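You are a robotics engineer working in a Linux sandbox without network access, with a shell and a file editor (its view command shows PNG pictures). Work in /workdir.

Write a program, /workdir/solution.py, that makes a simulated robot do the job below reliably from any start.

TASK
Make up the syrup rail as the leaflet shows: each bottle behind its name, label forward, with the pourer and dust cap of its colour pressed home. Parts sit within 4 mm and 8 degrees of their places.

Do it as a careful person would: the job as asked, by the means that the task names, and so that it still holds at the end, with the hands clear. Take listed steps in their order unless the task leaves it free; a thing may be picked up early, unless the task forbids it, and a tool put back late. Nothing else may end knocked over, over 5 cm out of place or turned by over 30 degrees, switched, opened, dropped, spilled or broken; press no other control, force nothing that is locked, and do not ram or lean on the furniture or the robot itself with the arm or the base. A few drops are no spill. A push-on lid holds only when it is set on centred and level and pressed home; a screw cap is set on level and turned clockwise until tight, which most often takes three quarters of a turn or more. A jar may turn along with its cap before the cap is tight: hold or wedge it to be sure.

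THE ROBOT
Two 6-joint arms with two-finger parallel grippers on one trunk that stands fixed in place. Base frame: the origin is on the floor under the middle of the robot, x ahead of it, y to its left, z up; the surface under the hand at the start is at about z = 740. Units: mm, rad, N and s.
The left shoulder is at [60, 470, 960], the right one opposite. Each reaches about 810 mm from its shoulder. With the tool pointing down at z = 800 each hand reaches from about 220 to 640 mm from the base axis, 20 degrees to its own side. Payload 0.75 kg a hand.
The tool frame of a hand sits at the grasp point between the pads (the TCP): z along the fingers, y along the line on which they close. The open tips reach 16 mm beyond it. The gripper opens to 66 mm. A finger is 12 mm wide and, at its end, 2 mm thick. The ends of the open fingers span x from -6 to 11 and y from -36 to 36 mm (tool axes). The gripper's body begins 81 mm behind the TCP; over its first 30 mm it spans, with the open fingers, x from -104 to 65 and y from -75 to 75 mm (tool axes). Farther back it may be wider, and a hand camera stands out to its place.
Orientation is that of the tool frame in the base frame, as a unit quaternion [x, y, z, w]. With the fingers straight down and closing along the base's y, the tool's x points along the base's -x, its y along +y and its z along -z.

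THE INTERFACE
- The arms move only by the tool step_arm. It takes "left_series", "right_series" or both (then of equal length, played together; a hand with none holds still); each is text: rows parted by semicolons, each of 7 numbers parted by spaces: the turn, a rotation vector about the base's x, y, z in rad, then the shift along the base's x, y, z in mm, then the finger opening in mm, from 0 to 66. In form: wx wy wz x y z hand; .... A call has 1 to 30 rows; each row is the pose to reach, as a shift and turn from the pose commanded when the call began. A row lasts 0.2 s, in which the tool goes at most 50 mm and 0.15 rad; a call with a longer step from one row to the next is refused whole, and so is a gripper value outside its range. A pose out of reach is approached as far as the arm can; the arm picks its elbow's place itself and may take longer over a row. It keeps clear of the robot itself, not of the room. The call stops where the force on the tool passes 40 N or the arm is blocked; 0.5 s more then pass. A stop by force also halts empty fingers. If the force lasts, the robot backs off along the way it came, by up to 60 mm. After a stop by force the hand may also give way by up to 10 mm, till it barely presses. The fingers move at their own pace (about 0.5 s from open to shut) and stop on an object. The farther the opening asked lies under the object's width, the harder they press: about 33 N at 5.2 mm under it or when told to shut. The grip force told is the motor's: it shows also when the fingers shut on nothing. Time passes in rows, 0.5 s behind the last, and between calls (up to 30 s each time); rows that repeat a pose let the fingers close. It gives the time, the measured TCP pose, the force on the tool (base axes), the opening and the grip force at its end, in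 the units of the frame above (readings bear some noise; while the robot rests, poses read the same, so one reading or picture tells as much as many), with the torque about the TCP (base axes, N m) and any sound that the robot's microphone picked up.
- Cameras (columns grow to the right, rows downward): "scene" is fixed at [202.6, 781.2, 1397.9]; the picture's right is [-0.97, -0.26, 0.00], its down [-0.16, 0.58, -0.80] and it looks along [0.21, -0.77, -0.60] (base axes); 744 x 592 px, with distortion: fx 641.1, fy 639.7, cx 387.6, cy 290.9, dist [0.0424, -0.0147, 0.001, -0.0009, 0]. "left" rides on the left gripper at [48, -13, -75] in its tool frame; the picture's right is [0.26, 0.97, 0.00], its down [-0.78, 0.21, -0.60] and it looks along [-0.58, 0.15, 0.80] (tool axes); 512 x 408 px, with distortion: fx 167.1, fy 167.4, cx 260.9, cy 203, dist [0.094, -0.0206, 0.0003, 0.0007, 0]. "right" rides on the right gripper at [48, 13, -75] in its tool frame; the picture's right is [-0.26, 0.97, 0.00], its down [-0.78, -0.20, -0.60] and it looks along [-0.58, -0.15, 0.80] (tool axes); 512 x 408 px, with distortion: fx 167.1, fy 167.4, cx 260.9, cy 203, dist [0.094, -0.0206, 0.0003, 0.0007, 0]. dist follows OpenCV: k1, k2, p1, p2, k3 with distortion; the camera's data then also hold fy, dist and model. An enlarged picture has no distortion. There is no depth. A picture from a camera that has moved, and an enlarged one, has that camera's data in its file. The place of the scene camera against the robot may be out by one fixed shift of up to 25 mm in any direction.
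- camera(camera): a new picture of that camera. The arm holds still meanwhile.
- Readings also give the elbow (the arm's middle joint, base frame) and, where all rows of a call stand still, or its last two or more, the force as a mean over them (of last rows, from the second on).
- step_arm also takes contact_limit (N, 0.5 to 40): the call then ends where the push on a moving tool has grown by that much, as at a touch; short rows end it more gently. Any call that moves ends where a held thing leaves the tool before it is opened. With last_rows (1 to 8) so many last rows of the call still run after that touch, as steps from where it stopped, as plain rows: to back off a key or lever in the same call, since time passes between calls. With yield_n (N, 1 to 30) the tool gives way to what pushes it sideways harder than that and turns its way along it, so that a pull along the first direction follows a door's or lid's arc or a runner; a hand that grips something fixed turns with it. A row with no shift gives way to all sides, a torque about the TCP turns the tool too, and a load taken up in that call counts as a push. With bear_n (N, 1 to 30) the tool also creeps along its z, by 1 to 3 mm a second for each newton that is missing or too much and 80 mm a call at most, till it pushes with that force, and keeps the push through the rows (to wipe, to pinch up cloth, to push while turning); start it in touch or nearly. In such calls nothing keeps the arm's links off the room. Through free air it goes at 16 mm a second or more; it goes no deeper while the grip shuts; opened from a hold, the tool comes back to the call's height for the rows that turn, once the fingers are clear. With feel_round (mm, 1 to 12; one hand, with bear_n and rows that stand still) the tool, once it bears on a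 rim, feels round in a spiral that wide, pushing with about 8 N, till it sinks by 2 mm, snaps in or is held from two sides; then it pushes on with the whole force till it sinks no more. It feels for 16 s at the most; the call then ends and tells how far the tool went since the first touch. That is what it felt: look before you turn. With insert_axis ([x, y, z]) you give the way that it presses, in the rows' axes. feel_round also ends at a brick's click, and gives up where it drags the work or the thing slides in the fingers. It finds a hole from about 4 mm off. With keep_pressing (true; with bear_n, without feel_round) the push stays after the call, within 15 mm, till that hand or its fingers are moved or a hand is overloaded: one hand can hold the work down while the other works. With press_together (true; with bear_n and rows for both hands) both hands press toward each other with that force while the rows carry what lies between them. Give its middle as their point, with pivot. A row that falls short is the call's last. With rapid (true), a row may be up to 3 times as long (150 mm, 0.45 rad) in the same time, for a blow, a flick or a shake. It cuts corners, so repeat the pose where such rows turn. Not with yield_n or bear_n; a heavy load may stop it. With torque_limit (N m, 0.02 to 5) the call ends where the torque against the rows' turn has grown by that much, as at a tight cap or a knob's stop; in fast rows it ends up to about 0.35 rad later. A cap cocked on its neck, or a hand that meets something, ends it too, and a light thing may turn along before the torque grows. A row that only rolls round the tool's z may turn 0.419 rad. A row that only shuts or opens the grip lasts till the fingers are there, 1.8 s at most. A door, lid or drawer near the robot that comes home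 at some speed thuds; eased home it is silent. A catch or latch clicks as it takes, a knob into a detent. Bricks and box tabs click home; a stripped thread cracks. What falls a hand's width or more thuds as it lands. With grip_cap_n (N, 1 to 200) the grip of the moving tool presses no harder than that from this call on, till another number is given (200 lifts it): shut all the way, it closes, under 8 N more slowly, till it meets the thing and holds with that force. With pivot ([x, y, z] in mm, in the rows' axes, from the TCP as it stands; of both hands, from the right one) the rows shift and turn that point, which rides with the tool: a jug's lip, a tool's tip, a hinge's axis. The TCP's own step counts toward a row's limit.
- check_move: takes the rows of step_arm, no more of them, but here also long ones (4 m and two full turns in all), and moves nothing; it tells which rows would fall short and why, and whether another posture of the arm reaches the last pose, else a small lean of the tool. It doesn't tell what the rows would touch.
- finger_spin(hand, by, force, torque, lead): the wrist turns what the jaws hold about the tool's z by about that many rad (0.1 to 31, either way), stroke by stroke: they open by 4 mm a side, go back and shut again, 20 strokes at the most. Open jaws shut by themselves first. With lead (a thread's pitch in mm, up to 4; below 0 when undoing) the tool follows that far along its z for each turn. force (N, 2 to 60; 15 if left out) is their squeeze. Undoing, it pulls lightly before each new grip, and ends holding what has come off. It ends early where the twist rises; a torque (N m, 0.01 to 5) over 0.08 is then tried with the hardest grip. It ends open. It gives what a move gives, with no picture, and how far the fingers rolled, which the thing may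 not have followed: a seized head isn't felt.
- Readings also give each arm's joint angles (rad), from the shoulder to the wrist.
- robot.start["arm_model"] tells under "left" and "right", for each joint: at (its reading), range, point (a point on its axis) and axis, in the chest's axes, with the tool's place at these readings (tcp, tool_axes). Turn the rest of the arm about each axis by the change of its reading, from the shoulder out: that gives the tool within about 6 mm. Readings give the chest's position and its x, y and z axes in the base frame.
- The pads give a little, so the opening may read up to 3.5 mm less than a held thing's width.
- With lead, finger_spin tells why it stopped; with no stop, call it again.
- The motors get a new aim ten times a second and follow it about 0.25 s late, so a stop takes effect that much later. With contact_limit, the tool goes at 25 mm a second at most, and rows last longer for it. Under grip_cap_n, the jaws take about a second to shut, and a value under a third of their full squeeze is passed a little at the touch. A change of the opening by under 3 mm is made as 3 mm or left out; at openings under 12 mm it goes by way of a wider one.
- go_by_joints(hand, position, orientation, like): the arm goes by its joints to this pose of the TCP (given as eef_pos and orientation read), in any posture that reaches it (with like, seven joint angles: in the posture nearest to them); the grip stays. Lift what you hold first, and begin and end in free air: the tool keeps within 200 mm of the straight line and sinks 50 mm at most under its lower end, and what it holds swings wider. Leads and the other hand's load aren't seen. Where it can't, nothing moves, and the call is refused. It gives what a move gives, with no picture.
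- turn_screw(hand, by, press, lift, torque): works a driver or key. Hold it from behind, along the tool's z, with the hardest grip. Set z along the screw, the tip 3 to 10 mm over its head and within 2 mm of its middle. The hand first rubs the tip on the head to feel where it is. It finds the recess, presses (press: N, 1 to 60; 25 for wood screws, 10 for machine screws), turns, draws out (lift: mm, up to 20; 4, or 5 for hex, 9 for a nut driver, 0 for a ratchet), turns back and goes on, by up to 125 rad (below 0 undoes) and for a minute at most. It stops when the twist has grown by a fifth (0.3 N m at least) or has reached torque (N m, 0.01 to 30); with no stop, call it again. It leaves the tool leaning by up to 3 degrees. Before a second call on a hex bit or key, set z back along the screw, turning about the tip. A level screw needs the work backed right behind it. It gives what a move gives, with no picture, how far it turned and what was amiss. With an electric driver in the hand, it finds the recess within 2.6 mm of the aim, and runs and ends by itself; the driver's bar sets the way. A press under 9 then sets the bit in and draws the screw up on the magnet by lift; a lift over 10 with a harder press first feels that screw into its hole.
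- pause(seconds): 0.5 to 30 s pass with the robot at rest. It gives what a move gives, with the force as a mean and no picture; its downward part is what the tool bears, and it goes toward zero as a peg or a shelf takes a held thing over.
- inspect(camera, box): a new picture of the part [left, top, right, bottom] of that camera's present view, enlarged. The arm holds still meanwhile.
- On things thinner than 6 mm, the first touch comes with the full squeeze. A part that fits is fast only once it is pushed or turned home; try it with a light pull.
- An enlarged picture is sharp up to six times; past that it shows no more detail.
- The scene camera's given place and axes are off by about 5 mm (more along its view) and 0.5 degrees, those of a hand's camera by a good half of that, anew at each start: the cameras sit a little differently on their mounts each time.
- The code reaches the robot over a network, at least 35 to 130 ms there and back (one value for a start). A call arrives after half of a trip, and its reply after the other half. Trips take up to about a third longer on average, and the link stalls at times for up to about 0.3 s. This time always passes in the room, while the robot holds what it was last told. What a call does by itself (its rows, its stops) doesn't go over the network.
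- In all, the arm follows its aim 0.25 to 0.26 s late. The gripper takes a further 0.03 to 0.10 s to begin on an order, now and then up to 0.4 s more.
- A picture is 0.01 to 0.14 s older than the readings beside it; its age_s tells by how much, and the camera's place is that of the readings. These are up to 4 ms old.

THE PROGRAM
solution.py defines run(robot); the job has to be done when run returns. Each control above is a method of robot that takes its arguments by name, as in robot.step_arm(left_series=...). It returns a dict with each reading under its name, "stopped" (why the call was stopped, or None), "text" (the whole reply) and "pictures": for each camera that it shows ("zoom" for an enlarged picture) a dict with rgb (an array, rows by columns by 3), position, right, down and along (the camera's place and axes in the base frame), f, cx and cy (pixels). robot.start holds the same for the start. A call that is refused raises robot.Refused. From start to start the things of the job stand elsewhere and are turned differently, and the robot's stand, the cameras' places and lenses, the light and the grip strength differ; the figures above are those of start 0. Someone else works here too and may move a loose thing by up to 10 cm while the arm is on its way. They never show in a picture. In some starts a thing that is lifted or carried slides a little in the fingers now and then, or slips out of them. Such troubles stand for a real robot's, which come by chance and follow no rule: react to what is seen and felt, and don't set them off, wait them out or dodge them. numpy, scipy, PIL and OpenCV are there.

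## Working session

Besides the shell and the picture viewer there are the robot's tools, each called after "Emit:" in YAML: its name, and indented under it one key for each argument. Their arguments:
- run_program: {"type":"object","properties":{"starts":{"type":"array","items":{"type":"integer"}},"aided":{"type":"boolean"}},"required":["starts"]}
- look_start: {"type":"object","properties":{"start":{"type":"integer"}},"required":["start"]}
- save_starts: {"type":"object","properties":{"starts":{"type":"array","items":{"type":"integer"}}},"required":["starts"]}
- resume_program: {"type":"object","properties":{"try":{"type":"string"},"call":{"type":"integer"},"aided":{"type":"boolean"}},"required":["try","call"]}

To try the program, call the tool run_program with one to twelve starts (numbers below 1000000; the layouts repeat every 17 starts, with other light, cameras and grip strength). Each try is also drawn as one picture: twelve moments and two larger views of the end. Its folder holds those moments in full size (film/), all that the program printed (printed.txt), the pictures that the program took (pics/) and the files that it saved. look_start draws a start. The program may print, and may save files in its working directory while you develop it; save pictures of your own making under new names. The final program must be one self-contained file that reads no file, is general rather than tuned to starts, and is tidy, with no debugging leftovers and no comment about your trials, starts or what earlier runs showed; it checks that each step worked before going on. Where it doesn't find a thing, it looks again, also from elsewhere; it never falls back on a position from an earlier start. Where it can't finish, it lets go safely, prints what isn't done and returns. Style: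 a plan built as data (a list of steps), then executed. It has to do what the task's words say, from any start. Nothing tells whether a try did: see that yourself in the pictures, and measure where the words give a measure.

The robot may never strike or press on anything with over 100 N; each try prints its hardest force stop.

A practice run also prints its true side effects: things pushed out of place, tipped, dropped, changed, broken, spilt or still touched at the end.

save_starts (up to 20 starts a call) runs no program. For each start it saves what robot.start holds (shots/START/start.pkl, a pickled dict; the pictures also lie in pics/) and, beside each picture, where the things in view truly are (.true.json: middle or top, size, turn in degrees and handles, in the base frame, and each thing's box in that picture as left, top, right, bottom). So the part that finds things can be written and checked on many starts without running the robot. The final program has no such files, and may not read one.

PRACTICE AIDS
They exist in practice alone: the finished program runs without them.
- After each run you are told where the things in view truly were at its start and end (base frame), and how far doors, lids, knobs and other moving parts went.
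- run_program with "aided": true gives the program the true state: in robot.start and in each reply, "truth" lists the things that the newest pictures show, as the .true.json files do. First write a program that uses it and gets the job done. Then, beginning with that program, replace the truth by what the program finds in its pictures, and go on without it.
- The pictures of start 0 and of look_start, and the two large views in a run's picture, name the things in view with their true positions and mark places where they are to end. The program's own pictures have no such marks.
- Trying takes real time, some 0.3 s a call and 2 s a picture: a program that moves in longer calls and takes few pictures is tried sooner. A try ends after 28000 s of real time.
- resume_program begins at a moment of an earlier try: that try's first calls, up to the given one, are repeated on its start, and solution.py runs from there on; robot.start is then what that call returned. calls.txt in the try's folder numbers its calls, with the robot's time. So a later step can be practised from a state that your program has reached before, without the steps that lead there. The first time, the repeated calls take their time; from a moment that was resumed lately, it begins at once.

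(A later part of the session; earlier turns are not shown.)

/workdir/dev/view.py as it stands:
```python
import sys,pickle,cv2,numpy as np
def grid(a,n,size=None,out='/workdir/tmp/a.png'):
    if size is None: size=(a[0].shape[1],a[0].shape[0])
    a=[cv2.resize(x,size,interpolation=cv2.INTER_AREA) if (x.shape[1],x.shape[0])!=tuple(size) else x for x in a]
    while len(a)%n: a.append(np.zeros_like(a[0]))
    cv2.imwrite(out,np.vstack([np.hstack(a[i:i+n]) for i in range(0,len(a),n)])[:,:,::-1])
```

```bash
cd /workdir && cat src/g_bench.py
```

```text
# ---------------------------------------------------------------- the bench

PARK = (300, 500, 1080, 0.0, 0.1)
LOOKOUTS = [(410, 110, 1040, -0.2, 0.0), (470, 330, 1040, -1.2, 0.0), (540, 470, 1040, -1.9, 0.0),
            (540, 370, 1040, 0.1, 0.0), (450, 140, 1040, 1.3, 0.0), (310, 250, 1040, 0.0, 0.0)]
LOOKOUT_SHIFTS = [(0, 0, 0, 0, 0), (-40, 60, -20, 0.5, 0.2), (30, -40, -10, -0.4, 0.25)]
RAIL_VIEWS = [(-40, 110, 985, -0.6, 0.4), (-60, 0, 975, -0.3, 0.75), (-110, 40, 1000, -1.2, 0.5),
              (-150, 60, 975, -0.1, 1.0), (-90, 200, 1000, -1.5, 0.35)]
UNSEEN = ((200, -800, 700), (1100, 800, 890))
HEADINGS = np.arange(24) * np.pi / 12


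def posture(hand, x, y, z, yaw, tilt, about=(0, 0)):
    """Joint angles for a pose given for the left hand, mirrored for the right."""
    k = -SIDE[hand]
    return solve(hand, frame([about[0] + x, about[1] + k * y, z], tool_axes(k * yaw, tilt)))


class Bench:
    """What is known of the things on the table, and the arms that look at them."""

    def __init__(self, robot):
        self.arms = {hand: Arm(robot, hand) for hand in HANDS}
        self.rail, self.block = Thing("rail", RAIL), Thing("pourer block", BLOCK)
        self.leaflet = Thing("leaflet", LEAFLET)
        self.top, self.zones, self.views, self.parts = None, [], [], []
        facing = turn(2, -np.pi / 2)
        self.holes = {BOTTLES: [Place(frame(hole - UP * RAIL.depth, facing), self.rail, RAIL.depth, RAIL.depth) for hole in RAIL.holes],
                      POURERS: [Place(frame(hole - UP * BLOCK.depth), self.block, BLOCK.depth, 19.5) for hole in BLOCK.holes],
                      CAPS: []}
        for colour, well in zip(SYRUPS, self.holes[BOTTLES]):
            bottle = Part(BOTTLES, colour, Place(well.local, self.rail, well.sink, well.sunk))
            pourer = Part(POURERS, colour, Place(frame(UP * 120), bottle, 20, 19.5))
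            self.parts += [bottle, pourer, Part(CAPS, colour, Place(frame(UP * 40), pourer, 28))]

    def things(self, *but):
        return [thing for thing in [self.rail, self.block, self.leaflet] + self.parts
                if thing.pose is not None and thing not in but]

    def missing(self, kind):
        return [part for part in self.parts if part.kind is kind and not part.sure]

    def space(self, hand, *but):
        unseen = not self.rail.sure or any(part not in but for part in self.missing(BOTTLES))
        return Space(hand, self.things(*but), self.zones + [UNSEEN] * unseen)

    # ---- going about

    def travel(self, arm, goal):
        """Takes an arm to a posture by a clear way, with the other arm parked."""
        self.park(self.arms[HANDS[arm.hand == "left"]])
        part = arm.part
        upright = arm.held[:3, 2] if part is not None and part.kind is BOTTLES and part.upright else None
        arm.follow(self.space(arm.hand, part).route(arm.joints, goal, arm.balls, upright))

    def park(self, arm):
        goal = posture(arm.hand, *PARK)
        if np.abs(arm.joints - goal).max() > 0.15:
            arm.follow(self.space(arm.hand).route(arm.joints, goal, arm.balls))

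    def free(self, arm, q, margin=15):
        return usable(q) and self.space(arm.hand, arm.part).room(q[None], arm.balls)[0] > margin

    def face(self, point, side=None, reach=150, but=()):
        """Brings a hand to where its camera sees a point freely, if need be from one side; gives its arm."""
        tools = backed(frame(point, tool_axes(HEADINGS[:, None], [0, 0.3, 0.6, 0.9])).reshape(-1, 4, 4), reach)
        best = (np.inf, None, None)
        for hand, arm in self.arms.items():
            q = solve(hand, tools)
            q = q[usable(q, 0.05)]
            if not len(q):
                continue
            sights = (forward(hand, q) @ arm.mount)[:, :3, 3] - point
            rays = point + UP * 10 + sights[:, None] * np.linspace(0.15, 0.9, 12)[:, None]
            blocked = np.maximum(18 - Space(hand, self.things(*but), []).distance(rays).min(1), 0)
            costs = (np.abs(q - arm.joints).max(1) + 0.2 * blocked + 1.5 * (np.abs(arm.joints - posture(hand, *PARK)).max() < 0.15)
                     + 4 * np.abs(unit(sights)[:, 2] - (0.85 if side is None else 0.7)))
            if side is not None:
                costs += 5 * np.abs(wrap(heading(sights) - side))
            costs[self.space(hand).room(q, hand_balls(hand, 66)) < 22] = np.inf
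            if costs.min() < best[0]:
                best = (costs.min(), arm, q[costs.argmin()])
        _, arm, q = best
        if arm is not None:
            arm.opening = 66
            self.travel(arm, q)
        return arm

    def tour(self, shift):
        views = []
        for hand, arm in self.arms.items():
            arm.opening = 66
            for lookout in LOOKOUTS:
                q = posture(hand, *np.add(lookout, shift))
                if self.free(arm, q):
                    self.travel(arm, q)
                    views.append(arm.look())
        return views

    # ---- the first look

    def start(self):
        """Looks over the table with both hands and measures how the arms and cameras are off."""
        shots = []
        for arm in self.arms.values():
            self.park(arm)
        for hand, arm in self.arms.items():
            mounts = []
            for shift in LOOKOUT_SHIFTS:
                for k, lookout in enumerate(LOOKOUTS):
                    arm.opening = 34 + 7 * (k % 3)
                    self.travel(arm, posture(hand, *np.add(lookout, shift)))
                    if not mounts:
                        arm.balance()
                    mounts.append(arm.find_fingers())
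                    arm.grip(66)
                    shots.append((arm, arm.reading, arm.look()))
                    if self.rail.pose is None:
                        self.rail.pose = find_holder([shots[-1][2]], RAIL, (), 0.8)
                if self.rail.pose is not None:
                    break
            else:
                raise Trouble("the rail was not found")
            arm.mount[:3, 3] = np.median([pose[:3, 3] for _, pose in sorted(mounts, key=lambda m: -m[0])[:4]], 0)
            arm.opening = 20
            for lookout in RAIL_VIEWS:
                q = posture(hand, *lookout, about=self.rail.pose[:2, 3])
                if self.free(arm, q):
                    self.travel(arm, q)
                    shots.append((arm, arm.reading, arm.look()))
        self.calibrate(shots)
        self.views = [view for _, _, view in shots]
        self.top = find_top(self.views, self.rail.pose)
        self.leaflet.pose = find_leaflet(self.views, self.rail.pose)
        self.rail.sure = self.leaflet.sure = True
        (front, right, _), (_, left, _) = FIELD[self.top > 0].min(0), FIELD[self.top > 0].max(0)
        self.zones = [((front + 520, -1200, 700), (1400, 1200, 1600)), ((0, left + 40, 700), (1400, 1200, 900)),
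                      ((0, -1200, 700), (1400, right - 40, 900))]

    def calibrate(self, shots):
        sightings = []
        for arm, reading, view in shots:
            view.pose = forward(arm.hand, reading) @ arm.mount
            fit = Fit(view, RAIL, self.rail.pose, (40, 0.1), search=50)
            if fit.match > 0.75 and fit.seen > 0.3:
                sightings.append(sighting(arm.hand, reading, fit))
        self.rail.pose, errors = calibrate(self.arms, sightings, self.rail.pose)
        for hand, arm in self.arms.items():
            arm.offsets = errors[hand][:6]
            arm.mount = frame(0 * UP, rot(errors[hand][6:])) @ arm.mount
        for arm, reading, view in shots:
            view.pose = forward(arm.hand, reading + arm.offsets) @ arm.mount

    # ---- finding what is missing

    def locate(self):
        """Finds every thing that is not surely placed: near where it was, then from more and more lookouts."""
        for part in self.parts:
            if not part.sure and part.pose is not None:
                self.look_again(part)
        for shift in [None] + LOOKOUT_SHIFTS:
            lost = [thing for thing in [self.rail, self.block] + self.parts if not thing.sure]
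            if not lost:
                return
            views, self.views = self.views or (self.look_around(lost) if shift is None else self.tour(shift)), []
            if views:
                self.find_holders(views)
                self.find_bottles(views)
                for colour, point in self.colours_by_side(views):
                    self.identify([part for part in self.missing(POURERS) + self.missing(CAPS) if part.colour == colour],
                                  point + UP * 15, 150)
        lost = [thing.name for thing in [self.rail] + self.parts if not thing.sure]
        if lost:
            raise Trouble("not found: " + ", ".join(lost))

    def look_again(self, part):
        """Looks for a lost part in the hole or on the part over which it was last seen."""
        for place in self.rests(part, part.pose[:3, 3]):
            probe = Thing("", part.shape, place.pose)
            arm = place.base is not None and not part.sure and self.face(probe.middle, None, 110 + part.shape.length / 2, [part])
            if arm:
                view = arm.look(probe.envelope(20))
                before = [other for other in self.known() if isinstance(other, Part) and other is not place.base
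                          and norm(other.middle - view.eye) < norm(probe.middle - view.eye)]
                fit = Fit(view, part.shape, place.pose, (5, 0.02), part.colour, 10, view.hidden(before), place.sunk)
                note("again", part.name, round(fit.match, 2), fit=fit)
                if fit.match > 0.65 and fit.seen > 0.4:
                    part.rest(place, fit.pose)
                    part.doubt = np.pi

    def look_around(self, lost):
        views = []
        for thing in [thing for thing in lost if thing.pose is not None][:3]:
            for side in (2.0, np.pi, -2.0):
                arm = self.face(np.r_[thing.middle[:2], TABLE + 40], side, 230, lost)
                views += [arm.look()] if arm else []
        return views

    def known(self, *but):
        return [thing for thing in self.things(*but) if thing.sure]

    def find_holders(self, views):
        for holder, least in ((self.rail, 0.7), (self.block, 0.6)):
            load = [part for part in self.parts if self.carrier(part) is holder]
            pose = None if holder.sure else find_holder(views, holder.shape, self.known(*load), least)
            if pose is not None:
                for part in load:
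                    part.pose = pose @ inverse(holder.pose) @ part.pose
                holder.pose, holder.sure = pose, True

    def carrier(self, part):
        base = part.place and part.place.base
        return self.carrier(base) if isinstance(base, Part) else base

    def vacant(self, kind, part=None):
        """The holes of the rail or the block that hold no other part."""
        return [place for place in self.holes[kind] if place.base.sure and all(
            norm(other.pose[:3, 3] - place.pose[:3, 3]) > 20 for other in self.known(part) if isinstance(other, Part))]

    def rests(self, part, point):
        """The ways in which a part may be resting near a point."""
        places = [place for place in self.vacant(part.kind, part) if norm(place.pose[:2, 3] - point[:2]) < 25]
        if part.kind is not BOTTLES and part.home.base.seated and norm(part.home.pose[:2, 3] - point[:2]) < 25:
            places.append(part.home)
        return places or [part.kind.standing(point)] + [part.kind.lying(point, yaw) for yaw in HEADINGS]

    def find_bottles(self, views):
        if not self.missing(BOTTLES):
            return
        known, found = self.known(), []
        guesses = [Thing("", BOTTLE, self.rests(self.missing(BOTTLES)[0], point)[0].pose)
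                   for point in bottle_guesses(views, known, self.top)]
        for guess in guesses:
            others = [thing for thing in guesses + known if thing is not guess and thing.shape is BOTTLE]
            fits = [Fit(view, BOTTLE, guess.pose, (10, 10, 2, 0.01, 0.01, 0.01), search=14, blind=view.hidden(others))
                    for view in views if norm(view.eye - guess.middle) < 650]
            fits = [fit for fit in fits if fit.match > 0.75 and fit.seen > 0.4]
            if len(fits) >= 2 + (len(views) > 8):
                guess.pose = frame(np.r_[agreed(fits)[:2], guess.pose[2, 3]])
                found.append((guess, fits))
        found.sort(key=lambda entry: -max(read_label(entry[1], colour)[0] for colour in HUES))
        for k, (guess, fits) in enumerate(found):
            self.name_bottle(guess, fits, [other for other, _ in found[k + 1:]])
        for part in self.missing(BOTTLES):
            for point in peaks(blurred(from_above(views, 25, darkness, self.known(), self.top)[0], 14), 0.5, 90)[:2]:
                if not part.sure and on_field(self.top, point) > 30:
                    self.identify([part], point + UP * 25, 260)

    def name_bottle(self, guess, fits, others):
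        """Tells a bottle by its label, from further sides where none shows; the last one needs no label."""
        for side in (0, 0.9, -0.9, None):
            wanted = self.missing(BOTTLES)
            if not wanted:
                return
            (amount, yaw, doubt), part = max(((read_label(fits, part.colour), part) for part in wanted), key=lambda entry: entry[0])
            if amount > 3 or (len(wanted) == 1 and not others):
                pose = guess.pose @ frame(0 * UP, turn(2, yaw))
                part.rest(self.rests(part, pose[:3, 3])[0], pose)
                part.doubt = doubt
                return
            arm = side is not None and self.face(guess.middle, yaw + side, 200)
            if arm:
                view = arm.look(guess.envelope(20))
                fit = Fit(view, BOTTLE, guess.pose, (6, 6, 2, 0.01, 0.01, 0.01), search=10)
                fits = fits + [fit] * (fit.match > 0.5)

    def colours_by_side(self, views):
        """Pairs of a colour that is missing and the spots where it shows, from right to left."""
        spots = []
        for colour in {part.colour for part in self.missing(POURERS) + self.missing(CAPS)}:
            without = [thing for thing in self.known(self.block) if thing.shape in (RAIL, BOTTLE, LEAFLET) or thing.colour == colour]
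            layers = from_above(views, (10, 28), lambda rgb: tinted(rgb, colour), without, self.top)
            points = peaks(np.maximum(*(blurred(layer, 5) for layer in layers)), 0.12, 40)[:4]
            spots += [(rank > 1, point[1], colour, point) for rank, point in enumerate(points)]
        return [spot[2:] for spot in sorted(spots, key=lambda spot: spot[:2])]

    def identify(self, parts, point, reach):
        """Takes a close look at a point, and places that of the parts which shows there."""
        arm = parts and self.face(point, reach=reach, but=parts + [self.block])
        if not arm:
            return
        view = arm.look(point + np.array(list(itertools.product((-0.25, 0.25), repeat=3))) * reach)
        blind = view.hidden([thing for thing in self.known(self.block, self.leaflet)
                             if thing.shape in (RAIL, BOTTLE) or thing.colour == parts[0].colour])
        (score, place, pose), part = max(((recognise(view, part, self.rests(part, point), blind), part) for part in parts),
                                         key=lambda entry: entry[0][0])
        note("identify", part.name, round(score, 2), view=view, shapes=[(part.shape, pose)] if place else [])
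        if score > 0.5:
            part.rest(place, pose)
            part.doubt = np.pi

    def glance(self, arm):
        """Checks in a wide picture that the loose things in view still stand where they stood."""
        view = arm.look()
        for thing in self.things(self.leaflet):
            small = thing.shape in (POURER, CAP)
            if not view.faces(thing.middle) or norm(thing.middle - view.eye) > 450 or (isinstance(thing, Part) and thing.place.base):
                continue
            blind = view.hidden([other for other in self.things(thing, self.leaflet) if isinstance(other, Part)
                                 and (not isinstance(thing, Part) or norm(other.middle - view.eye) < norm(thing.middle - view.eye) + 30)], 5)
            if small:
                model = view.paint(thing.shape, thing.pose, TINT, int(1 + 6 * view.scale(thing.middle)))
                area = view.paint(thing.shape, thing.pose, TINT).sum()
                inside = view.at(~blind, view.pixels(thing.envelope(8))).all()
                share = (tinted(view.rgb, thing.colour) & model).sum() / max(area, 1) if inside and area > 30 else 1
                gone = share < 0.2
            else:
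                fit = Fit(view, thing.shape, thing.pose, (5, 0.01), search=7, blind=blind)
                share = fit.match
                gone = fit.seen > 0.5 and (fit.match < 0.45 or norm(fit.pose[:2, 3] - thing.pose[:2, 3]) > 15)
            if gone:
                note("gone", thing.name, round(share, 2), view=view, shapes=[(thing.shape, thing.pose)])
                thing.sure = False
        moved = [thing.name for thing in self.things() if not thing.sure]
        if moved:
            raise Trouble("moved: " + ", ".join(moved))
```

```bash
cd /workdir && cat src/h_work.py src/i_run.py dev/note.py dev/verdict.py dev/lg
```

```text
# ---------------------------------------------------------------- handling parts

NUDGES = ((0, 0), (0, 0), (1.8, 0), (-1.8, 0), (0, 1.8), (0, -1.8))
PUSHES = np.arange(8.0, 36, 3)


class Worker:
    """Takes parts to their places, one hold at a time."""

    def __init__(self, bench):
        self.bench = bench

    def stops(self, part):
        """Where a part may be set down on its way, with the cost of each place."""
        bench, kind = self.bench, part.kind
        spots = FIELD[::3, ::3][bench.top[::3, ::3] > 18 + kind.shape.r.max()] + UP * TABLE
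        spots = spots[norm(spots[:, :2]) < 720]
        space = bench.space("left", part)
        room = np.min([space.distance(spots + UP * z) for z in (10, kind.shape.length)], 0) - kind.shape.r.max()
        ends = np.array([part.pose[:2, 3], part.home.pose[:2, 3]])
        tolls = (norm(spots[:, None, :2] - ends).sum(1) - norm(ends[0] - ends[1])) / 250 + np.maximum(50 - room, 0) / 25
        tolls += np.maximum(70 - on_field(bench.top, spots), 0) / 25
        order = []
        for k in np.argsort(tolls):
            if room[k] > 16 and len(order) < 80 and (norm(spots[order] - spots[k]) > 34).all():
                order.append(k)
        stops = [(place, 1.0) for place in bench.vacant(kind, part)]
        if kind is not POURERS:
            stops += [(kind.standing(spots[k]), tolls[k]) for k in order]
        if kind is POURERS or (kind is CAPS and not part.upright):
            roomy = [k for k in order if room[k] > 15 + kind.shape.length / 2][:36:3]
            stops += [(kind.lying(spots[k], yaw), 2 + tolls[k]) for n, k in enumerate(roomy) for yaw in HEADINGS[n % 2::2]]
        return stops

    def itinerary(self, part, direct=False):
        base = part.home.base if part.kind is POURERS else None
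        return Itinerary(part, {hand: self.bench.space(hand, part, base) for hand in HANDS}, [] if direct else self.stops(part))

    def choose(self, parts):
        """The itinerary of the part to take next; wells that both arms reach stay free to the last."""
        ways = []
        for part in sorted(parts, key=lambda part: -abs(part.home.pose[1, 3]) if part.kind is BOTTLES else self.itinerary(part, True).cost):
            ways.append(self.itinerary(part))
            if ways[-1].cost < 13:
                break
        return min(ways, key=lambda way: way.cost)

    # ---- measuring from near by

    def blind(self, view, thing, pose, without=()):
        """Where parts that stand before a thing, and those in without, hide it."""
        distance = norm(apply(pose, thing.shape.middle) - view.eye)
        before = [other for other in self.bench.things(thing, *without) if isinstance(other, Part) and (
            not isinstance(thing, Part)
            or (other is not thing.home.base and other.home.base is not thing and norm(other.middle - view.eye) < distance))]
        return view.hidden(before + list(without), 1.5)

    def resting(self, arm, part, search):
        """Measures anew a part that stands or lies."""
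        view = arm.look(part.envelope(4 + search))
        spread = (6, 6, 3, 0.015, 0.015, 0.001 if part.upright else 0.15)
        fit = Fit(view, part.shape, part.pose, spread, part.colour, search, self.blind(view, part, part.pose), part.place.sunk)
        note("rest", part.name, round(fit.match, 2), round(fit.seen, 2), (fit.pose[:3, 3] - part.pose[:3, 3]).round(1), fit=fit)
        if fit.match < 0.6 or fit.seen < 0.25:
            part.sure = False
            raise Trouble(f"the {part.name} is not where it was")
        part.pose = fit.pose
        self.label(part, fit)

    def label(self, part, fit):
        """Turns a bottle's pose to its label, where this picture tells that better than the earlier ones."""
        if part.kind is BOTTLES and part.upright:
            amount, yaw, doubt = read_label([fit], part.colour)
            note("label", round(amount), np.degrees([wrap(yaw - heading(part.pose[:3, 0])), doubt, part.doubt]).round(1))
            if amount > 3 and doubt < max(part.doubt, 0.04):
                part.pose = frame(part.pose[:3, 3], swing(UP, part.pose[:3, 2]) @ turn(2, yaw))
                part.doubt = doubt

    def in_hand(self, arm, grip):
        """Measures how a part lies in the fingers, also where it has slid down in them."""
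        part, tool = arm.part, arm.tool
        if arm.gap < grip.width - 6:
            raise Trouble(f"the {part.name} is no longer held")
        part.pose = tool @ arm.held
        view = arm.look(np.vstack([part.envelope(8), part.envelope(4) - UP * 14]))
        blind, fits = self.blind(view, part, part.pose), []
        for slid in (0, 5, 10, 15, 20, 25):
            fits.append(Fit(view, part.shape, shifted(part.pose, -UP * slid), (2.5, 1, 2.5, 0.02, 0.15, 0.02),
                            part.colour, 4, blind, axes=tool[:3, :3]))
            if fits[-1].match > 0.75:
                break
        fit = max(fits, key=lambda fit: fit.match + 0.05 * (fit is fits[0]))
        note("held", part.name, round(fit.match, 2), round(fit.seen, 2), apply(inverse(tool) @ fit.pose, UP * grip.height).round(1),
             np.degrees(rotvec((inverse(part.pose) @ fit.pose)[:3, :3])).round(1), "SLID" * (fit is not fits[0]), fit=fit)
        if fit.match > 0.45:
            part.pose = fit.pose
            self.label(part, fit)
            arm.held = inverse(tool) @ part.pose

    def vantage(self, arm, place, hover):
        """A posture near hover from which the camera sees most of the rail or block past the held part."""
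        part, base, options = arm.part, place.base, [(0, solve(arm.hand, hover))]
        for aside in np.vstack([ring(8) * 35, ring(8) * 70]):
            tool = shifted(hover, aside + UP * 5)
            q = solve(arm.hand, tool)
            if self.bench.free(arm, q, 10):
                view, part.pose = arm.view(arm.wide, tool), tool @ arm.held
                shown = ~self.blind(view, base, base.pose, [part])
                points, pixels, _, _ = view.trace(base.shape, base.pose)
                nearness = 1 / (1 + (norm(points - place.pose[:3, 3]) / 90) ** 2)
                options.append((view.at(shown, pixels) @ nearness / (1 + norm(aside) / 200), q))
        return max(options, key=lambda option: option[0])[1]

    def target(self, arm, place, search):
        """Measures the rail, block, bottle or pourer that the held part is to go into; gives the pose in it."""
        part, base = arm.part, place.base
        part.pose = arm.tool @ arm.held
        if isinstance(base, Part):
            corners = np.array(list(itertools.product((-24, 24), (-24, 24), (-50, 12))))
            view = arm.look(apply(base.pose, UP * base.shape.length) + corners)
            spread, sunk = (4, 4, 2, 0.01, 0.01, 0.001), base.place.sunk
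        else:
            view, spread, sunk = arm.look(base.envelope(4 + search)), (5, 0.015), -np.inf
        fit = Fit(view, base.shape, base.pose, spread, base.colour, search, self.blind(view, base, base.pose, [part]), sunk)
        note("target", base.name, round(fit.match, 2), round(fit.seen, 2), (place.on(fit.pose)[:3, 3] - place.pose[:3, 3]).round(1), fit=fit)
        if fit.seen < 0.1:
            return place.pose
        if fit.match < 0.55:
            base.sure = False
            raise Trouble(f"the {base.name} is not where it was")
        if isinstance(base, Part):
            base.pose = fit.pose
        return place.on(fit.pose)

    # ---- one hold

    def take(self, arm, part, way):
        """Comes up to a part, looking as it goes, and closes on it."""
        bench, hand = self.bench, arm.hand
        standoff = backed(part.pose @ inverse(way.held), STANDOFF)
        rise = UP * max(940 - standoff[2, 3], 30)
        arm.opening = way.grip.opening
        for overlook in (shifted(standoff, rise), backed(shifted(standoff, rise / 2), 70), backed(standoff, 70), standoff):
            if overlook is standoff or bench.free(arm, solve(hand, overlook)):
                bench.travel(arm, solve(hand, overlook))
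                break
        bench.glance(arm)
        bench.travel(arm, solve(hand, standoff))
        tool = part.pose @ inverse(way.held)
        for search, back, within in ((12, 22, None), (4, 0, 1.0)):
            self.resting(arm, part, search)
            tool = placing(part.pose, way.held, tool, False)
            arm.move(backed(tool, back), within)
        arm.part, arm.held, arm.sounds = part, inverse(arm.tool) @ part.pose, ""
        gap = arm.grip(0)
        note("grip", part.name, hand, way.grip.pitch, gap, (arm.tool[:3, 3] - tool[:3, 3]).round(1))
        if abs(gap - way.grip.width + 1.4) > 3:
            self.let_go(arm, way.grip.opening)
            part.sure = False
            raise Trouble(f"the {part.name} was missed")

    def carry(self, arm, way):
        """Lifts the held part and sets it down at the best place that this hold reaches; gives that place."""
        part, failed = arm.part, []
        arm.load = part.kind.weight
        arm.move(shifted(arm.tool, UP * (part.place.sink + LIFT)))
        while len(failed) < 4:
            self.in_hand(arm, way.grip)
            stop = way.next_stop(arm.held, failed)
            if stop is None:
                break
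            place, pose = stop
            note("stop", "home" if place is part.home else place.base.name if place.base else "table", pose[:3, 3].round(), pose[2, 2].round())
            try:
                self.bring(arm, way.grip, place, pose)
                return place
            except Trouble as trouble:
                print(f"Trying another place, because {trouble}.")
                note("TROUBLE", trouble)
                failed.append(place)
                arm.move(shifted(arm.tool, UP * 15))
        raise Trouble(f"no place was found for the {part.name}")

    def bring(self, arm, grip, place, pose):
        """Takes the held part over a place and lets it down into it."""
        bench, part, on_part = self.bench, arm.part, isinstance(place.base, Part)
        clear = UP * (place.sink + LIFT)
        if place.base is not None and not on_part:
            bench.travel(arm, self.vantage(arm, place, shifted(pose @ inverse(arm.held), clear)))
            self.in_hand(arm, grip)
            pose = self.target(arm, place, 8) @ inverse(place.pose) @ pose
        tool = pose @ inverse(arm.held)
        bench.travel(arm, solve(arm.hand, shifted(tool, clear)))
        for nudge in NUDGES:
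            self.in_hand(arm, grip)
            for above, search in ((7, 7), (3, 2.5)) if on_part else ((5, 0),):
                if on_part:
                    pose = self.target(arm, place, search)
                tool = placing(pose, arm.held, tool, place is part.home and part.kind is BOTTLES)
                tool = shifted(tool, turn(2, heading(tool[:3, 1]) + np.pi / 2) @ np.r_[nudge, 0])
                arm.move(shifted(tool, UP * (place.sink + above)), 0.7 if place.sink else 2)
            if self.enter(arm, place, tool):
                if on_part:
                    self.press(arm, tool)
                return
            arm.move(shifted(tool, clear))
        raise Trouble(f"the {part.name} does not go into its place")

    def enter(self, arm, place, tool):
        """Lowers a held part, first by a little to feel that it enters."""
        if place.sink:
            arm.move(shifted(tool, UP * (place.sink - 7)), pace=4, free=False)
            if arm.tool[2, 3] - tool[2, 3] > place.sink - 4:
                arm.bear(shifted(tool, UP * (place.sink - 5)), (3, 5, 5, 5))
            note("enter", (arm.tool[:3, 3] - tool[:3, 3] - UP * place.sink).round(1), arm.force)
            if arm.tool[2, 3] - tool[2, 3] > place.sink - 3.5:
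                return False
        arm.move(shifted(tool, -UP * (0 if isinstance(place.base, Part) else 3)), pace=5, free=False)
        note("down", (arm.tool[:3, 3] - tool[:3, 3]).round(1), arm.force)
        return True

    def press(self, arm, tool):
        """Pushes the held part down with a growing force until it snaps home, and eases off again."""
        for force in PUSHES:
            if "snap" in arm.sounds or arm.stopped or norm(arm.force) > 36:
                break
            arm.bear(shifted(tool, UP * (arm.tool[2, 3] - tool[2, 3] - 0.5)), force + np.array([-2, 0, 0]))
            note("press", round(force), (arm.tool[:3, 3] - tool[:3, 3]).round(1), arm.force, arm.sounds)
        if not arm.stopped:
            arm.bear(arm.tool, force * np.array([0.5, 0.2, 0]))

    def let_go(self, arm, opening):
        arm.part, arm.load, tool = None, 0.0, arm.tool
        arm.grip(opening)
        arm.move(backed(tool, STANDOFF), free=False)

    def check(self, arm, part):
        """Looks whether a part that was let go at its home sits there as it should."""
        home, base = part.home, part.home.base
        if part.kind is BOTTLES:
            self.resting(arm, part, 6)
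            for side in (0.6, -0.6):
                if part.doubt > 0.05:
                    self.resting(self.bench.face(part.middle, heading(part.pose[:3, 0]) + side, 170, [part, base]) or arm, part, 8)
            miss, turned = norm(part.pose[:3, 3] - home.pose[:3, 3]), wrap(heading(part.pose[:3, 0]) - heading(home.pose[:3, 0]))
            note("check", round(miss, 1), round(np.degrees(turned), 1), round(np.degrees(part.doubt), 1))
            return miss < 9 and abs(turned) < 0.075 and part.doubt < 0.1
        view = arm.look(np.vstack([part.envelope(6), apply(base.pose, ring(8) * 27 + UP * (base.shape.length - 50))]))
        under = Fit(view, base.shape, base.pose, (4, 4, 2, 0.01, 0.01, 0.001), base.colour, 5, view.hidden([part], 1), base.place.sunk)
        pose = home.on(under.pose)
        fit = Fit(view, part.shape, pose, (0.5, 0.5, 5, 0.01, 0.01, 0.001), part.colour, 5, False, home.sunk)
        note("check", round(under.match, 2), round(fit.match, 2), (fit.pose[:3, 3] - pose[:3, 3]).round(1), arm.sounds, fit=fit, fits=[under])
        if fit.match < 0.5:
            self.resting(arm, part, 14)
            return False
        part.pose = fit.pose
        return fit.pose[2, 3] - pose[2, 3] < (4 if "snap" in arm.sounds else 1 if part.tries > 3 else -np.inf)

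    def leg(self, part, way):
        """Takes a part, presses it home or moves it on, lets go and looks how it stands."""
        arm, place = self.bench.arms[way.hand], part.home
        self.take(arm, part, way)
        if part.place is place and part.kind is not BOTTLES:
            self.press(arm, arm.tool)
        else:
            place = self.carry(arm, way)
        part.rest(place, arm.tool @ arm.held)
        self.let_go(arm, way.grip.opening)
        if place is part.home:
            part.seated = self.check(arm, part)
        else:
            self.resting(arm, part, 8)

    def recover(self, arm):
        """After a trouble: lowers what a hand still holds till it touches, opens the hand and draws it back."""
        part = arm.part
        if part is not None:
            part.pose, part.sure = arm.tool @ arm.held, False
            with contextlib.suppress(Trouble):
                if arm.gap > 8:
                    arm.move(shifted(arm.tool, UP * (TABLE - 4 - part.envelope(0)[:, 2].min())), pace=5, free=False, contact_limit=8)
            with contextlib.suppress(Trouble):
                self.let_go(arm, min(arm.gap + 16, 66))

    # ---- the steps of the plan

    def seat_all(self, kind):
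        """Seats the five parts of a kind, the easiest first."""
        parts, part = [part for part in self.bench.parts if part.kind is kind], None
        while not all(other.seated for other in parts):
            self.bench.locate()
            waiting = [other for other in parts if not other.seated and other.tries < 10]
            if not waiting:
                raise Trouble(f"a {kind.name} could not be seated")
            way = self.choose([part] if part in waiting else waiting)
            part = way.part
            part.tries += 1
            note("LEG", part.name, way.hand, way.grip.pitch, round(way.cost, 1))
            if np.isinf(way.cost):
                part = None
                continue
            try:
                self.leg(part, way)
            except Trouble as trouble:
                print(f"Trying again, because {trouble}.")
                note("TROUBLE", trouble)
                self.recover(self.bench.arms[way.hand])

    def finish(self):
        for arm in self.bench.arms.values():
            self.bench.park(arm)

# ---------------------------------------------------------------- the job

def run(robot):
    bench = Bench(robot)
    worker = Worker(bench)
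    plan = [("find the rail and measure the arms", bench.start, ()),
            ("find the parts", bench.locate, ()),
            ("stand each bottle behind its name", worker.seat_all, (BOTTLES,)),
            ("press the pourers into the bottles", worker.seat_all, (POURERS,)),
            ("press the dust caps onto the pourers", worker.seat_all, (CAPS,)),
            ("take the hands clear", worker.finish, ())]
    for k, (name, step, arguments) in enumerate(plan):
        try:
            step(*arguments)
        except Trouble as trouble:
            print(f"Stopped, because {trouble}. Not done:", "; ".join(name for name, _, _ in plan[k:]))
            return
        note("Done:", name)

import pickle, time as _time, os, traceback
np.set_printoptions(suppress=True,linewidth=190,precision=1)
class D: t=0; n=0; T={}; log=None; keep=[]; moves=[]; replies=[]; survey=None; t0=_time.time()
def note(*a,view=None,shapes=(),fit=None,fits=()):
    tag=''
    if fit is not None: view=fit.view; fits=[fit,*fits]
    if view is not None:
        D.n+=1; tag=f'#{D.n}'; im=np.clip(view.rgb*215,0,255).astype(np.uint8)
        bl=~fits[0].open if fits else view.blind; edge=cv2.morphologyEx(np.uint8(bl),cv2.MORPH_GRADIENT,np.ones((2,2),np.uint8))>0; raw=im.copy(); im[edge]=(255,0,255)
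        for s in shapes:
            for p in view.trace(*s)[1]:
                if np.abs(p).max()<5000: cv2.circle(im,tuple((p*8).astype(int)),5,(0,200,255),-1,cv2.LINE_AA,3)
        for f in fits:
            if hasattr(f,'last'):
                _,px,n,lk,m,t=f.last
                for p,mm,tt in zip(px,m,t): cv2.circle(im,tuple((p*8).astype(int)),6,(0,255,0) if tt>.25 and abs(mm)<f.slack else (255,0,0),-1,cv2.LINE_AA,3)
        im=np.ascontiguousarray(im[::-1,::-1])
        for c,w in(((0,0,0),3),((255,255,0),1)): cv2.putText(im,tag+' '+' '.join(map(str,a))[:48],(4,16),0,.55,c,w)
        cv2.imwrite(f'n{D.n:03d}.jpg',im[:,:,::-1],[1,85])
        D.keep.append(dict(n=D.n,a=[str(x) for x in a],jpg=cv2.imencode('.jpg',raw,[1,96])[1],view={k:v for k,v in view.__dict__.items() if k not in('rgb','blind','stacks')},blind=np.packbits(bl),
            fits=[dict(shape=[k for k in('BOTTLE','POURER','CAP','RAIL','BLOCK') if globals()[k] is f.shape][0],guess=f.guess,pose=f.pose,sunk=f.sunk,prior=f.prior) for f in fits]))
    print(f'{D.t:.0f}',*a,tag,file=D.log,flush=True)
_follow=Arm.follow; _send=Arm.send
def send(self,commands,**o):
    r=_send(self,commands,**o); self.cmds=np.array(commands); return r
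def follow(self,path,pace=32.0,free=True,**o):
    a=self.reading.copy(); aim=self.aim.copy(); P=np.vstack([a,np.asarray(path)-self.offsets])
    _follow(self,path,pace,free,**o)
    D.moves.append(dict(t=D.t,hand=self.hand,start=a,aim0=aim,prev=P[-2],goal=P[-1],cmd=self.cmds[-2],rest=self.cmds[-1],aim=self.aim.copy(),got=self.reading.copy(),load=self.load,free=free,pace=pace,part=self.part and self.part.name,force=self.force))
Arm.follow=follow; Arm.send=send
_start=Bench.start
def start(self):
    _start(self)
    D.survey=dict(rail=self.rail.pose,leaflet=self.leaflet.pose,offsets={h:a.offsets for h,a in self.arms.items()},mounts={h:a.mount for h,a in self.arms.items()},
      views=[dict({k:x for k,x in v.__dict__.items() if k not in('rgb','blind','stacks')},jpg=cv2.imencode('.jpg',np.clip(v.rgb*215,0,255).astype(np.uint8),[1,97])[1],blind=np.packbits(v.blind)) for v in self.views])
    note('leaflet',self.leaflet.pose[:2,3].round(),np.degrees(heading(self.leaflet.pose[:3,0])).round(),'rail',self.rail.pose[:2,3].round())
Bench.start=start
_run=run; _print=print
KNOWN=('time','left_','right_','chest','truth','stopped','text','pictures','stops so far')
def run(robot):
    D.log=open('log.txt','w')
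    class R:
        def __getattr__(s,n):
            f=getattr(robot,n)
            if n in('start','Refused'): return f
            def g(**k):
                r=f(**k); D.t=r.get('time',D.t); D.replies.append((n,{a:b for a,b in r.items() if a not in('pictures','truth','text')}))
                for x in r.get('truth') or []: D.T[x['name']]=x
                extra=r.get('heard') or ''
                if extra or r.get('stopped'): note('REPLY',(r['stopped'] or '')[:90],extra)
                return r
            return g
    try: _run(R())
    except Exception: note(traceback.format_exc()); print(traceback.format_exc()[-600:])
    R().camera(camera='scene'); note('END real',round(_time.time()-D.t0),'cpu',round(_time.process_time()))
    pickle.dump((D.T,D.keep,D.moves,D.replies,{a:b for a,b in robot.start.items() if a!='pictures'},D.survey),open('keep.pkl','wb'))
import sys,glob,pickle,re,os,numpy as np
N=dict(green='mint',yellow='honey',red='berry',purple='violet',blue='orgeat')
for d in sorted(glob.glob(f'/workdir/runs/{sys.argv[1]}_start*'),key=lambda d:int(d.split('start')[1])):
    out=[d.split('/')[-1]]
    if os.path.exists(d+'/keep.pkl'):
        T=pickle.load(open(d+'/keep.pkl','rb'))[0]
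        if T:
            r=T['bottle rail']; a=np.radians(r['yaw']); e=np.array([np.cos(a),np.sin(a),0]); ys=[]; bad=[]
            for k,(c,n) in enumerate(N.items()):
                p=np.array(r['centre'])+e*74*(k-2)
                for name,z in((n+' bottle',820),(c+' pourer',904),(c+' dust cap',926)):
                    m=np.linalg.norm(np.array(T[name]['centre'])-[p[0],p[1],z])
                    if m>2.5: bad.append(f'{name}:{m:.0f}')
                ys.append(round((T[n+' bottle']['yaw']-r['yaw']+180)%360-180))
            out+=['yaw',ys,'BAD' if bad else 'ok',*bad[:3]]
    L=open(d+'/log.txt').read()
    ent=[float(x) for x in re.findall(r' enter \[ *\S+ +\S+ +(\S+) *\]',L)]
    out+=['snaps',len(re.findall("REPLY.*snap",L)),'legs',L.count(' LEG '),'enterfail',sum(x>-3.5 for x in ent),'slid',L.count('SLID'),'gone',L.count(' gone '),'trouble',L.count('TROUBLE'),re.findall(r'(\d+) END real (\d+)',L)]
    print(*out)
#!/bin/bash
# lg RUN PATTERN [grep args]
r=$1; shift
grep -v "REPLY  {" /workdir/runs/$r/log.txt | sed -E 's/ bottle/B/; s/ dust cap/C/; s/ pourer/P/; s/ +/ /g; s/\[ /[/g; s/ \]/]/g' | grep -E "$@" | cut -c1-110
```

```bash
cd /workdir && python3 dev/verdict.py 019; dev/lg 019_start15 "LEG .*B|label|check|stop|TROUBLE" | head -120; cat dev/u.py dev/pics.py
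```

```text
019_start0 yaw [-1, 1, 1, -1, 0] ok snaps 10 legs 21 enterfail 31 slid 0 gone 0 trouble 4 [('1392', '1481')]
019_start1 yaw [0, 0, -2, -1, 0] ok snaps 10 legs 21 enterfail 2 slid 3 gone 0 trouble 0 [('1205', '1242')]
019_start3 yaw [0, -2, 2, 1, 2] ok snaps 10 legs 20 enterfail 2 slid 4 gone 0 trouble 1 [('1111', '1144')]
019_start5 yaw [0, 0, 0, -2, -2] ok snaps 10 legs 16 enterfail 3 slid 1 gone 0 trouble 0 [('982', '1051')]
019_start7 yaw [-1, -3, 1, -1, -1] ok snaps 10 legs 20 enterfail 14 slid 3 gone 0 trouble 1 [('1256', '1344')]
019_start12 yaw [1, 0, 0, 1, -2] ok snaps 10 legs 19 enterfail 5 slid 1 gone 0 trouble 1 [('1087', '1163')]
019_start13 yaw [128, -59, -38, 119, 29] BAD mint bottle:471 green pourer:451 green dust cap:195 snaps 0 legs 0 enterfail 0 slid 0 gone 0 trouble 0 [('368', '367')]
019_start15 yaw [1, -1, -3, -5, -6] ok snaps 10 legs 21 enterfail 13 slid 1 gone 0 trouble 1 [('1239', '1310')]
166 LEG orgeatB left 0.5 8.9 
182 label 24 [-1. 1.1 4.1] 
184 label 23 [-0. 1.1 1.1] 
193 label 23 [-0.2 1.6 1.1] 
193 stop table [480. 80. 740.] 1.0 
195 label 23 [-0.6 1.1 1.6] 
202 label 25 [0.1 1.1 1.1] 
202 LEG orgeatB right 0.75 4.8 
218 label 81 [-8. 13.1 1.1] 
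220 label 77 [-7.5 16.6 1.1] 
228 label 72 [-9.2 19.6 1.1] 
228 stop home [505. -287. 750.] 1.0 
232 label 73 [-8.9 19.1 1.1] 
234 label 73 [-9. 19.1 1.1] 
245 label 72 [-9.4 19.6 1.1] 
256 label 72 [-9.5 19.6 1.1] 
270 label 81 [-4.7 14.1 1.1] 
270 check 1.4 -0.1 1.1 
270 LEG violetB left 0.5 9.1 
282 label 3 [1. 3.1 2.1] 
284 label 2 [1. 3.1 2.1] 
293 label 1 [1.4 3.6 2.1] 
293 stop table [456. 92. 740.] 1.0 
296 label 1 [0.9 4.6 2.1] 
304 label 2 [1.5 4.1 2.1] 
304 LEG violetB right 0.75 4.7 
319 label 64 [-16.5 13.1 2.1] 
321 label 74 [-1. 2.6 2.1] 
326 label 71 [-0.6 4.1 2.1] 
326 stop home [524. -216. 750.] 1.0 
331 label 71 [-1.5 3.6 2.1] 
333 label 72 [-2. 3.1 2.1] 
344 label 71 [-1.7 3.6 2.1] 
352 label 71 [-1.6 3.6 2.1] 
363 label 71 [-1.5 3.6 2.1] 
374 label 71 [-1.6 3.6 2.1] 
385 label 71 [-1.1 4.1 2.1] 
396 TROUBLE the violetB does not go into its place 
398 label 72 [-1.6 3.1 2.1] 
398 stop table [480. 80. 740.] 1.0 
402 label 71 [-0.5 4.1 2.1] 
411 label 79 [-0.6 3.1 2.1] 
411 LEG violetB right 0.75 4.9 
417 label 81 [-6.1 13.6 2.1] 
419 label 77 [-8.1 17.6 2.1] 
425 label 73 [-9.2 18.6 2.1] 
425 stop home [524. -216. 750.] 1.0 
430 label 73 [-9.4 18.6 2.1] 
432 label 73 [-9.2 19.1 2.1] 
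444 label 81 [-6.2 13.1 2.1] 
444 check 2.0 0.4 2.1 
444 LEG berryB right 0.5 9.1 
451 label 0 [7. 56.6 50.6] 
453 label 0 [7. 59.6 50.6] 
462 label 0 [4.6 62.1 50.6] 
462 stop table [612. -376. 740.] 1.0 
467 label 0 [5.2 61.6 50.6] 
475 label 0 [6.1 56.6 50.6] 
475 LEG berryB right 0.5 4.3 
484 label 42 [30.1 1.6 50.6] 
486 label 40 [-0. 1.6 1.6] 
494 label 39 [-0. 1.6 1.6] 
494 stop home [543. -144. 750.] 1.0 
498 label 40 [2. 2.1 1.6] 
500 label 41 [1.5 3.1 2.1] 
511 label 40 [0.8 2.6 2.1] 
522 label 40 [0.2 2.1 2.1] 
536 label 41 [-1.3 1.1 2.1] 
536 check 2.0 -1.8 1.1 
536 LEG honeyB left 0.5 9.7 
549 label 0 [5.5 56.6 3.1] 
551 label 0 [6. 59.1 3.1] 
560 label 0 [5.9 61.1 3.1] 
560 stop table [456. 104. 740.] 1.0 
565 label 0 [5.7 61.1 3.1] 
572 label 0 [1.8 56.6 3.1] 
572 LEG honeyB right 0.75 4.9 
587 label 81 [5.8 13.6 3.1] 
589 label 77 [7.8 16.6 3.1] 
598 label 73 [6.1 19.1 3.1] 
598 stop home [561. -73. 750.] 1.0 
602 label 72 [6.3 19.1 3.1] 
605 label 73 [6.5 18.6 3.1] 
617 label 81 [8.8 14.1 3.1] 
619 label 82 [5.3 2.6 3.1] 
619 check 2.8 5.7 2.6 
619 LEG honeyB right 0.5 4.1 
625 label 65 [-2.5 1.1 2.6] 
627 label 64 [1. 2.1 1.1] 
637 label 63 [-0.9 1.1 2.1] 
637 stop home [561. -73. 750.] 1.0 
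638 label 63 [1.2 2.1 1.1] 
641 label 63 [-0.4 2.6 2.1] 
654 label 66 [0. 2.1 2.1] 
654 check 1.8 0.2 2.1 
654 LEG mintB right 0.75 5.6 
664 label 37 [-3. 1.6 1.6] 
666 label 37 [0. 1.6 1.6] 
675 label 38 [0.5 1.1 1.6] 
675 stop home [580. -1. 750.] 1.0 
683 label 38 [-0.1 0.6 1.1] 
685 label 37 [-0.4 0.6 0.6] 
699 label 35 [-1.4 3.1 0.6] 
699 check 2.4 -0.4 0.6 
719 stop home [524. -215. 872.] 1.0 
750 check 0.86 0.95 [-0.3 0. 1.3] snap #98
767 stop home [561. -73. 872.] 1.0 
794 check 0.88 0.89 [-0.1 -0.3 0.3] snap #105
813 stop home [504. -287. 871.] 1.0 
842 check 0.74 0.94 [-0.4 -0.9 2.] snap #112
861 stop home [542. -145. 872.] 1.0 
936 check 0.76 0.91 [-0.4 0.1 1.2] snap #128
956 stop home [581. -1. 872.] 1.0 
985 check 0.74 0.8 [-0.2 -0.1 -0.1] snap #135
1006 stop home [504. -287. 911.] 1.0 
1034 check 0.96 0.72 [1.1 0.1 -0.8] snap #142
1053 stop home [543. -144. 912.] 1.0 
1077 check 0.96 0.77 [1. 0.3 -1.1] snap #149
1096 stop home [524. -215. 912.] 1.0 
1123 check 0.96 0.83 [0.9 0.4 -0.5] snap #156
import sys,json,pickle,glob,time
sys.path.insert(0,'/workdir/dev')
for f in sorted(glob.glob('/workdir/src/*.py')): exec(compile(open(f).read(),f,'exec'))
from view import grid
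np.set_printoptions(suppress=True,linewidth=190,precision=2)
def lastlog(k=-1): return pickle.load(open(sorted(glob.glob('/workdir/runs/*/log.pkl'))[k],'rb'))
def draw(view,fits=(),z=1,txt=None):
    im=np.clip(view.rgb*215,0,255).astype(np.uint8); im[view.blind]=im[view.blind]//2+np.uint8([40,0,40]); im=cv2.resize(im,None,fx=z,fy=z,interpolation=cv2.INTER_CUBIC)
    for f in fits:
        if isinstance(f,tuple):
            for p in view.trace(*f)[1]:
                if np.abs(p).max()<5000: cv2.circle(im,tuple(((p+.5)*z*8-4).astype(int)),4,(0,200,255),-1,cv2.LINE_AA,3)
        elif hasattr(f,'last'):
            _,px,n,lk,m,t=f.last
            for p,mm,tt in zip(px,m,t): cv2.circle(im,tuple(((p+.5)*z*8-4).astype(int)),6,(0,255,0) if tt>.25 and abs(mm)<f.slack else (255,0,0),-1,cv2.LINE_AA,3)
    if txt:
        for c,w in(((0,0,0),3),((255,255,0),1)): cv2.putText(im,txt,(4,16),0,.55,c,w)
    return im
def mkview(l):
    b=np.percentile((l['pic']['rgb'][::4,::4]/l['cast']).min(2),90); v=View(l['pic'],l['pose'],l['cast']*max(b,130))
    v.blind=v.paint(Fingers(l['gap']),l['tool'],grow=int(3+v.focal[0]/150)); return v
def show(L,n=4,size=(448,357),blind=False):
    a=[]
    for l in L:
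        im=np.ascontiguousarray((draw(mkview(l)) if blind else l['pic']['rgb'])[::-1,::-1])
        for c,w in(((0,0,0),3),((255,255,0),1)): cv2.putText(im,l['name']+' f%d'%l['pic']['f'],(4,16),0,.55,c,w)
        a.append(im)
    grid(a,n,size)
def survey(f):
    V,rail,T,C=pickle.load(open(f,'rb')); out=[]
    for d in V:
        v=View.__new__(View); v.__dict__=dict(d,rgb=d['rgb'].astype(np.float32),stacks={}); out.append(v)
    r=T['bottle rail']; W=rail@inverse(frame(np.r_[r['centre'][:2],772],turn(2,np.radians(r['yaw']))))
    for t in T.values(): t['c']=apply(W,t['centre']); t['y']=np.radians(t['yaw'])+heading(W[:3,0])
    return out,rail,T
def kept(run):
    T,K=pickle.load(open(glob.glob(f'/workdir/runs/{run}/keep.pkl')[0],'rb'))[:2]; return T,{k['n']:k for k in K}
def kview(k):
    v=View.__new__(View); v.__dict__=dict(k['view'],stacks={}); v.rgb=cv2.imdecode(k['jpg'],1).astype(np.float32)/215
    v.blind=np.unpackbits(k['blind'])[:v.rgb.shape[0]*v.rgb.shape[1]].reshape(v.rgb.shape[:2])>0; return v
def colour_of(k):
    s=' '.join(k['a'])
    for c,n in SYRUPS.items():
        if c in s or n in s: return c
def refit(k,search,i=0,guess=None,colour=None):
    f=k['fits'][i]; v=kview(k); w,U=np.linalg.eigh(f['prior'][:3,:3]); sp=1/np.sqrt(np.diag(f['prior']))
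    return Fit(v,globals()[f['shape']],f['guess'] if guess is None else guess,sp,colour or colour_of(k),search,False,f['sunk'])
def flip(im): return np.ascontiguousarray(im[::-1,::-1])
def sv(run):
    import os
    d=f'/workdir/runs/{run}'
    if os.path.exists(d+'/survey.pkl'): V,rail,T=survey(d+'/survey.pkl'); return V,rail
    s=pickle.load(open(d+'/sv.pkl','rb')) if os.path.exists(d+'/sv.pkl') else pickle.load(open(d+'/keep.pkl','rb'))[5]
    return [kview(dict(view={k:x for k,x in v.items() if k not in('jpg','blind')},jpg=v['jpg'],blind=v['blind'])) for v in s['views']],s['rail']
import sys; sys.path.insert(0,'/workdir/dev')
from view import *
import glob
a=[]; d=None
for x in sys.argv[1:]:
    if '_' in x: d=x
    else: a.append(cv2.imread(f'/workdir/runs/{d}/n{int(x):03d}.jpg')[:,:,::-1])
grid(a,min(4,len(a)),(480,383))
```

```bash
cd /workdir && for s in 7 3 12; do echo == $s; grep -v "REPLY  {" runs/019_start$s/log.txt | sed -E 's/ bottle/B/; s/ dust cap/C/; s/ pourer/P/; s/ +/ /g; s/\[ /[/g; s/ \]/]/g' | grep -B7 -A7 -E "TROUBLE (the .* is not|the .* arm)" | cut -c1-130; done; for s in 1 3 5 7 12 15; do dev/lg 019_start$s SLID; done
```

```text
== 7
206 LEG orgeatB right 0.5 4.1 
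222 rest orgeatB 0.95 1.0 [-0.3 2.2 0.6] #16
222 label 75 [0. 4.1 1.1] 
224 rest orgeatB 0.94 1.0 [-0.5 -0.3 -0.1] #17
224 label 72 [2. 6.1 1.1] 
231 grip orgeatB right 0.5 24.9 [0.5 1.1 2.] 
233 REPLY stopped in row 5 (right hand): the held thing left the tool; the commanded pose is now the {} 
233 TROUBLE the right arm stopped: stopped in row 5 (right hand): the held thing left the tool; the commanded pose is now the meas
255 LEG orgeatB right 0.5 4.1 
271 rest orgeatB 0.96 1.0 [-0.2 1.8 2.1] #18
271 label 75 [0. 3.6 2.6] 
273 rest orgeatB 0.91 1.0 [-0.2 0.2 0.] #19
273 label 72 [3. 6.6 2.6] 
279 grip orgeatB right 0.5 24.9 [0.2 0.2 0.8] 
281 held orgeatB 0.93 0.79 [2.1 0.1 -0.1] [-0. -0. 0.] #20
== 3
886 down [0.9 0.2 0.3] [12. -9.9 3.9] 
887 press 8 [1.4 0.3 -0.1] [1.3 -2.1 14.2] 
888 press 11 [1.7 0.3 -0.1] [8.8 -6.8 20.2] 
889 press 14 [1.2 0.8 -1.] [11.2 -9.1 22.7] snap 
894 check 0.99 0.81 [1. -0.5 -0.8] snap #122
894 LEG blueC right 0.75 7.0 
911 rest blueC 0.04 1.0 [10. 8.6 9.] #123
911 TROUBLE the blueC is not where it was 
931 identify blueC 0.9 #124
931 LEG blueC right 0.5 6.3 
948 rest blueC 1.0 1.0 [-0.1 -1.3 3.4] #125
950 rest blueC 0.99 1.0 [-0.3 -0.7 0.2] #126
954 grip blueC right 0.5 14.0 [-0.2 -0.1 -0.3] 
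956 held blueC 1.0 0.53 [1.6 -0.1 7.7] [0.1 0.1 0.] #127
956 stop home [545. -151. 912.] 1.0 
== 12
902 rest redC 1.0 1.0 [-4. -0.8 0.9] #119
904 rest redC 1.0 1.0 [-0.5 0.6 0.] #120
911 grip redC left -1.57 14.0 [-1.1 0.1 -2.2] 
913 held redC 1.0 0.47 [2.6 0.2 8.6] [0.1 -0.7 0.] #121
913 stop home [534. -103. 912.] 1.0 
919 held redC 1.0 0.45 [2.7 0.2 8.4] [-0.1 -0.5 0.] #122
919 target redP 0.43 0.8 [-6.4 3.8 0.4] #123
919 TROUBLE the redP is not where it was 
921 held redC 1.0 0.45 [2.7 0.2 8.4] [-0. -0.1 0.] #124
921 stop table [387. -8. 749.] -0.0 
930 held redC 1.0 0.47 [2.5 0.2 8.6] [0.1 0.7 -0.] #125
933 down [0.3 -1.8 0.2] [7.6 -10.8 -1.2] 
937 rest redC 1.0 1.0 [0.7 -0.4 -0.7] #126
940 again redP 0.98 #127
940 LEG redC right 1.3 8.3 
444 held berryB 0.77 0.62 [0.6 0. -0.4] [-0.3 1.3 -0.] SLID #52
731 held redP 0.72 0.8 [0.7 -0.3 10.8] [2. -2.2 -0.] SLID #93
839 held yellowP 0.75 0.77 [1.4 -0.1 9.3] [-0.4 0.6 0.] SLID #106
233 held orgeatB 0.84 0.6 [1.1 -0.4 1.7] [0.4 -0.2 -0.] SLID #19
261 held mintB 0.86 0.62 [5.1 -0. 4.4] [-0.6 0. 0.] SLID #25
540 held yellowP 0.81 0.8 [1.9 -0. 9.2] [-0.7 0.4 0.] SLID #70
690 held redP 0.7 0.87 [2.2 -0.6 12.6] [0.7 -1.6 -0.] SLID #91
498 held yellowP 0.67 0.77 [2. -0.1 8.4] [1.5 -2.1 0.] SLID #61
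541 held violetB 0.88 0.79 [5.1 0. 6.] [-0.2 0.5 -0.] SLID #60
802 held yellowP 0.73 0.81 [1.1 -0.3 10.] [1.1 -3.1 -0.] SLID #102
893 held redP 0.67 0.81 [2.2 -0.1 8.1] [-0.1 1. -0.] SLID #118
336 held berryB 0.84 0.83 [4.9 0.1 5.5] [-0.7 0.2 -0.] SLID #39
861 held redP 0.82 0.77 [0.6 -0.2 9.9] [1.3 2.9 -0.] SLID #115
```

```bash
cd /workdir && python3 dev/pics.py 019_start3 122 123 124 019_start12 123 019_start7 17 18 019_start3 70 019_start7 118
```

```text
(no output)
```

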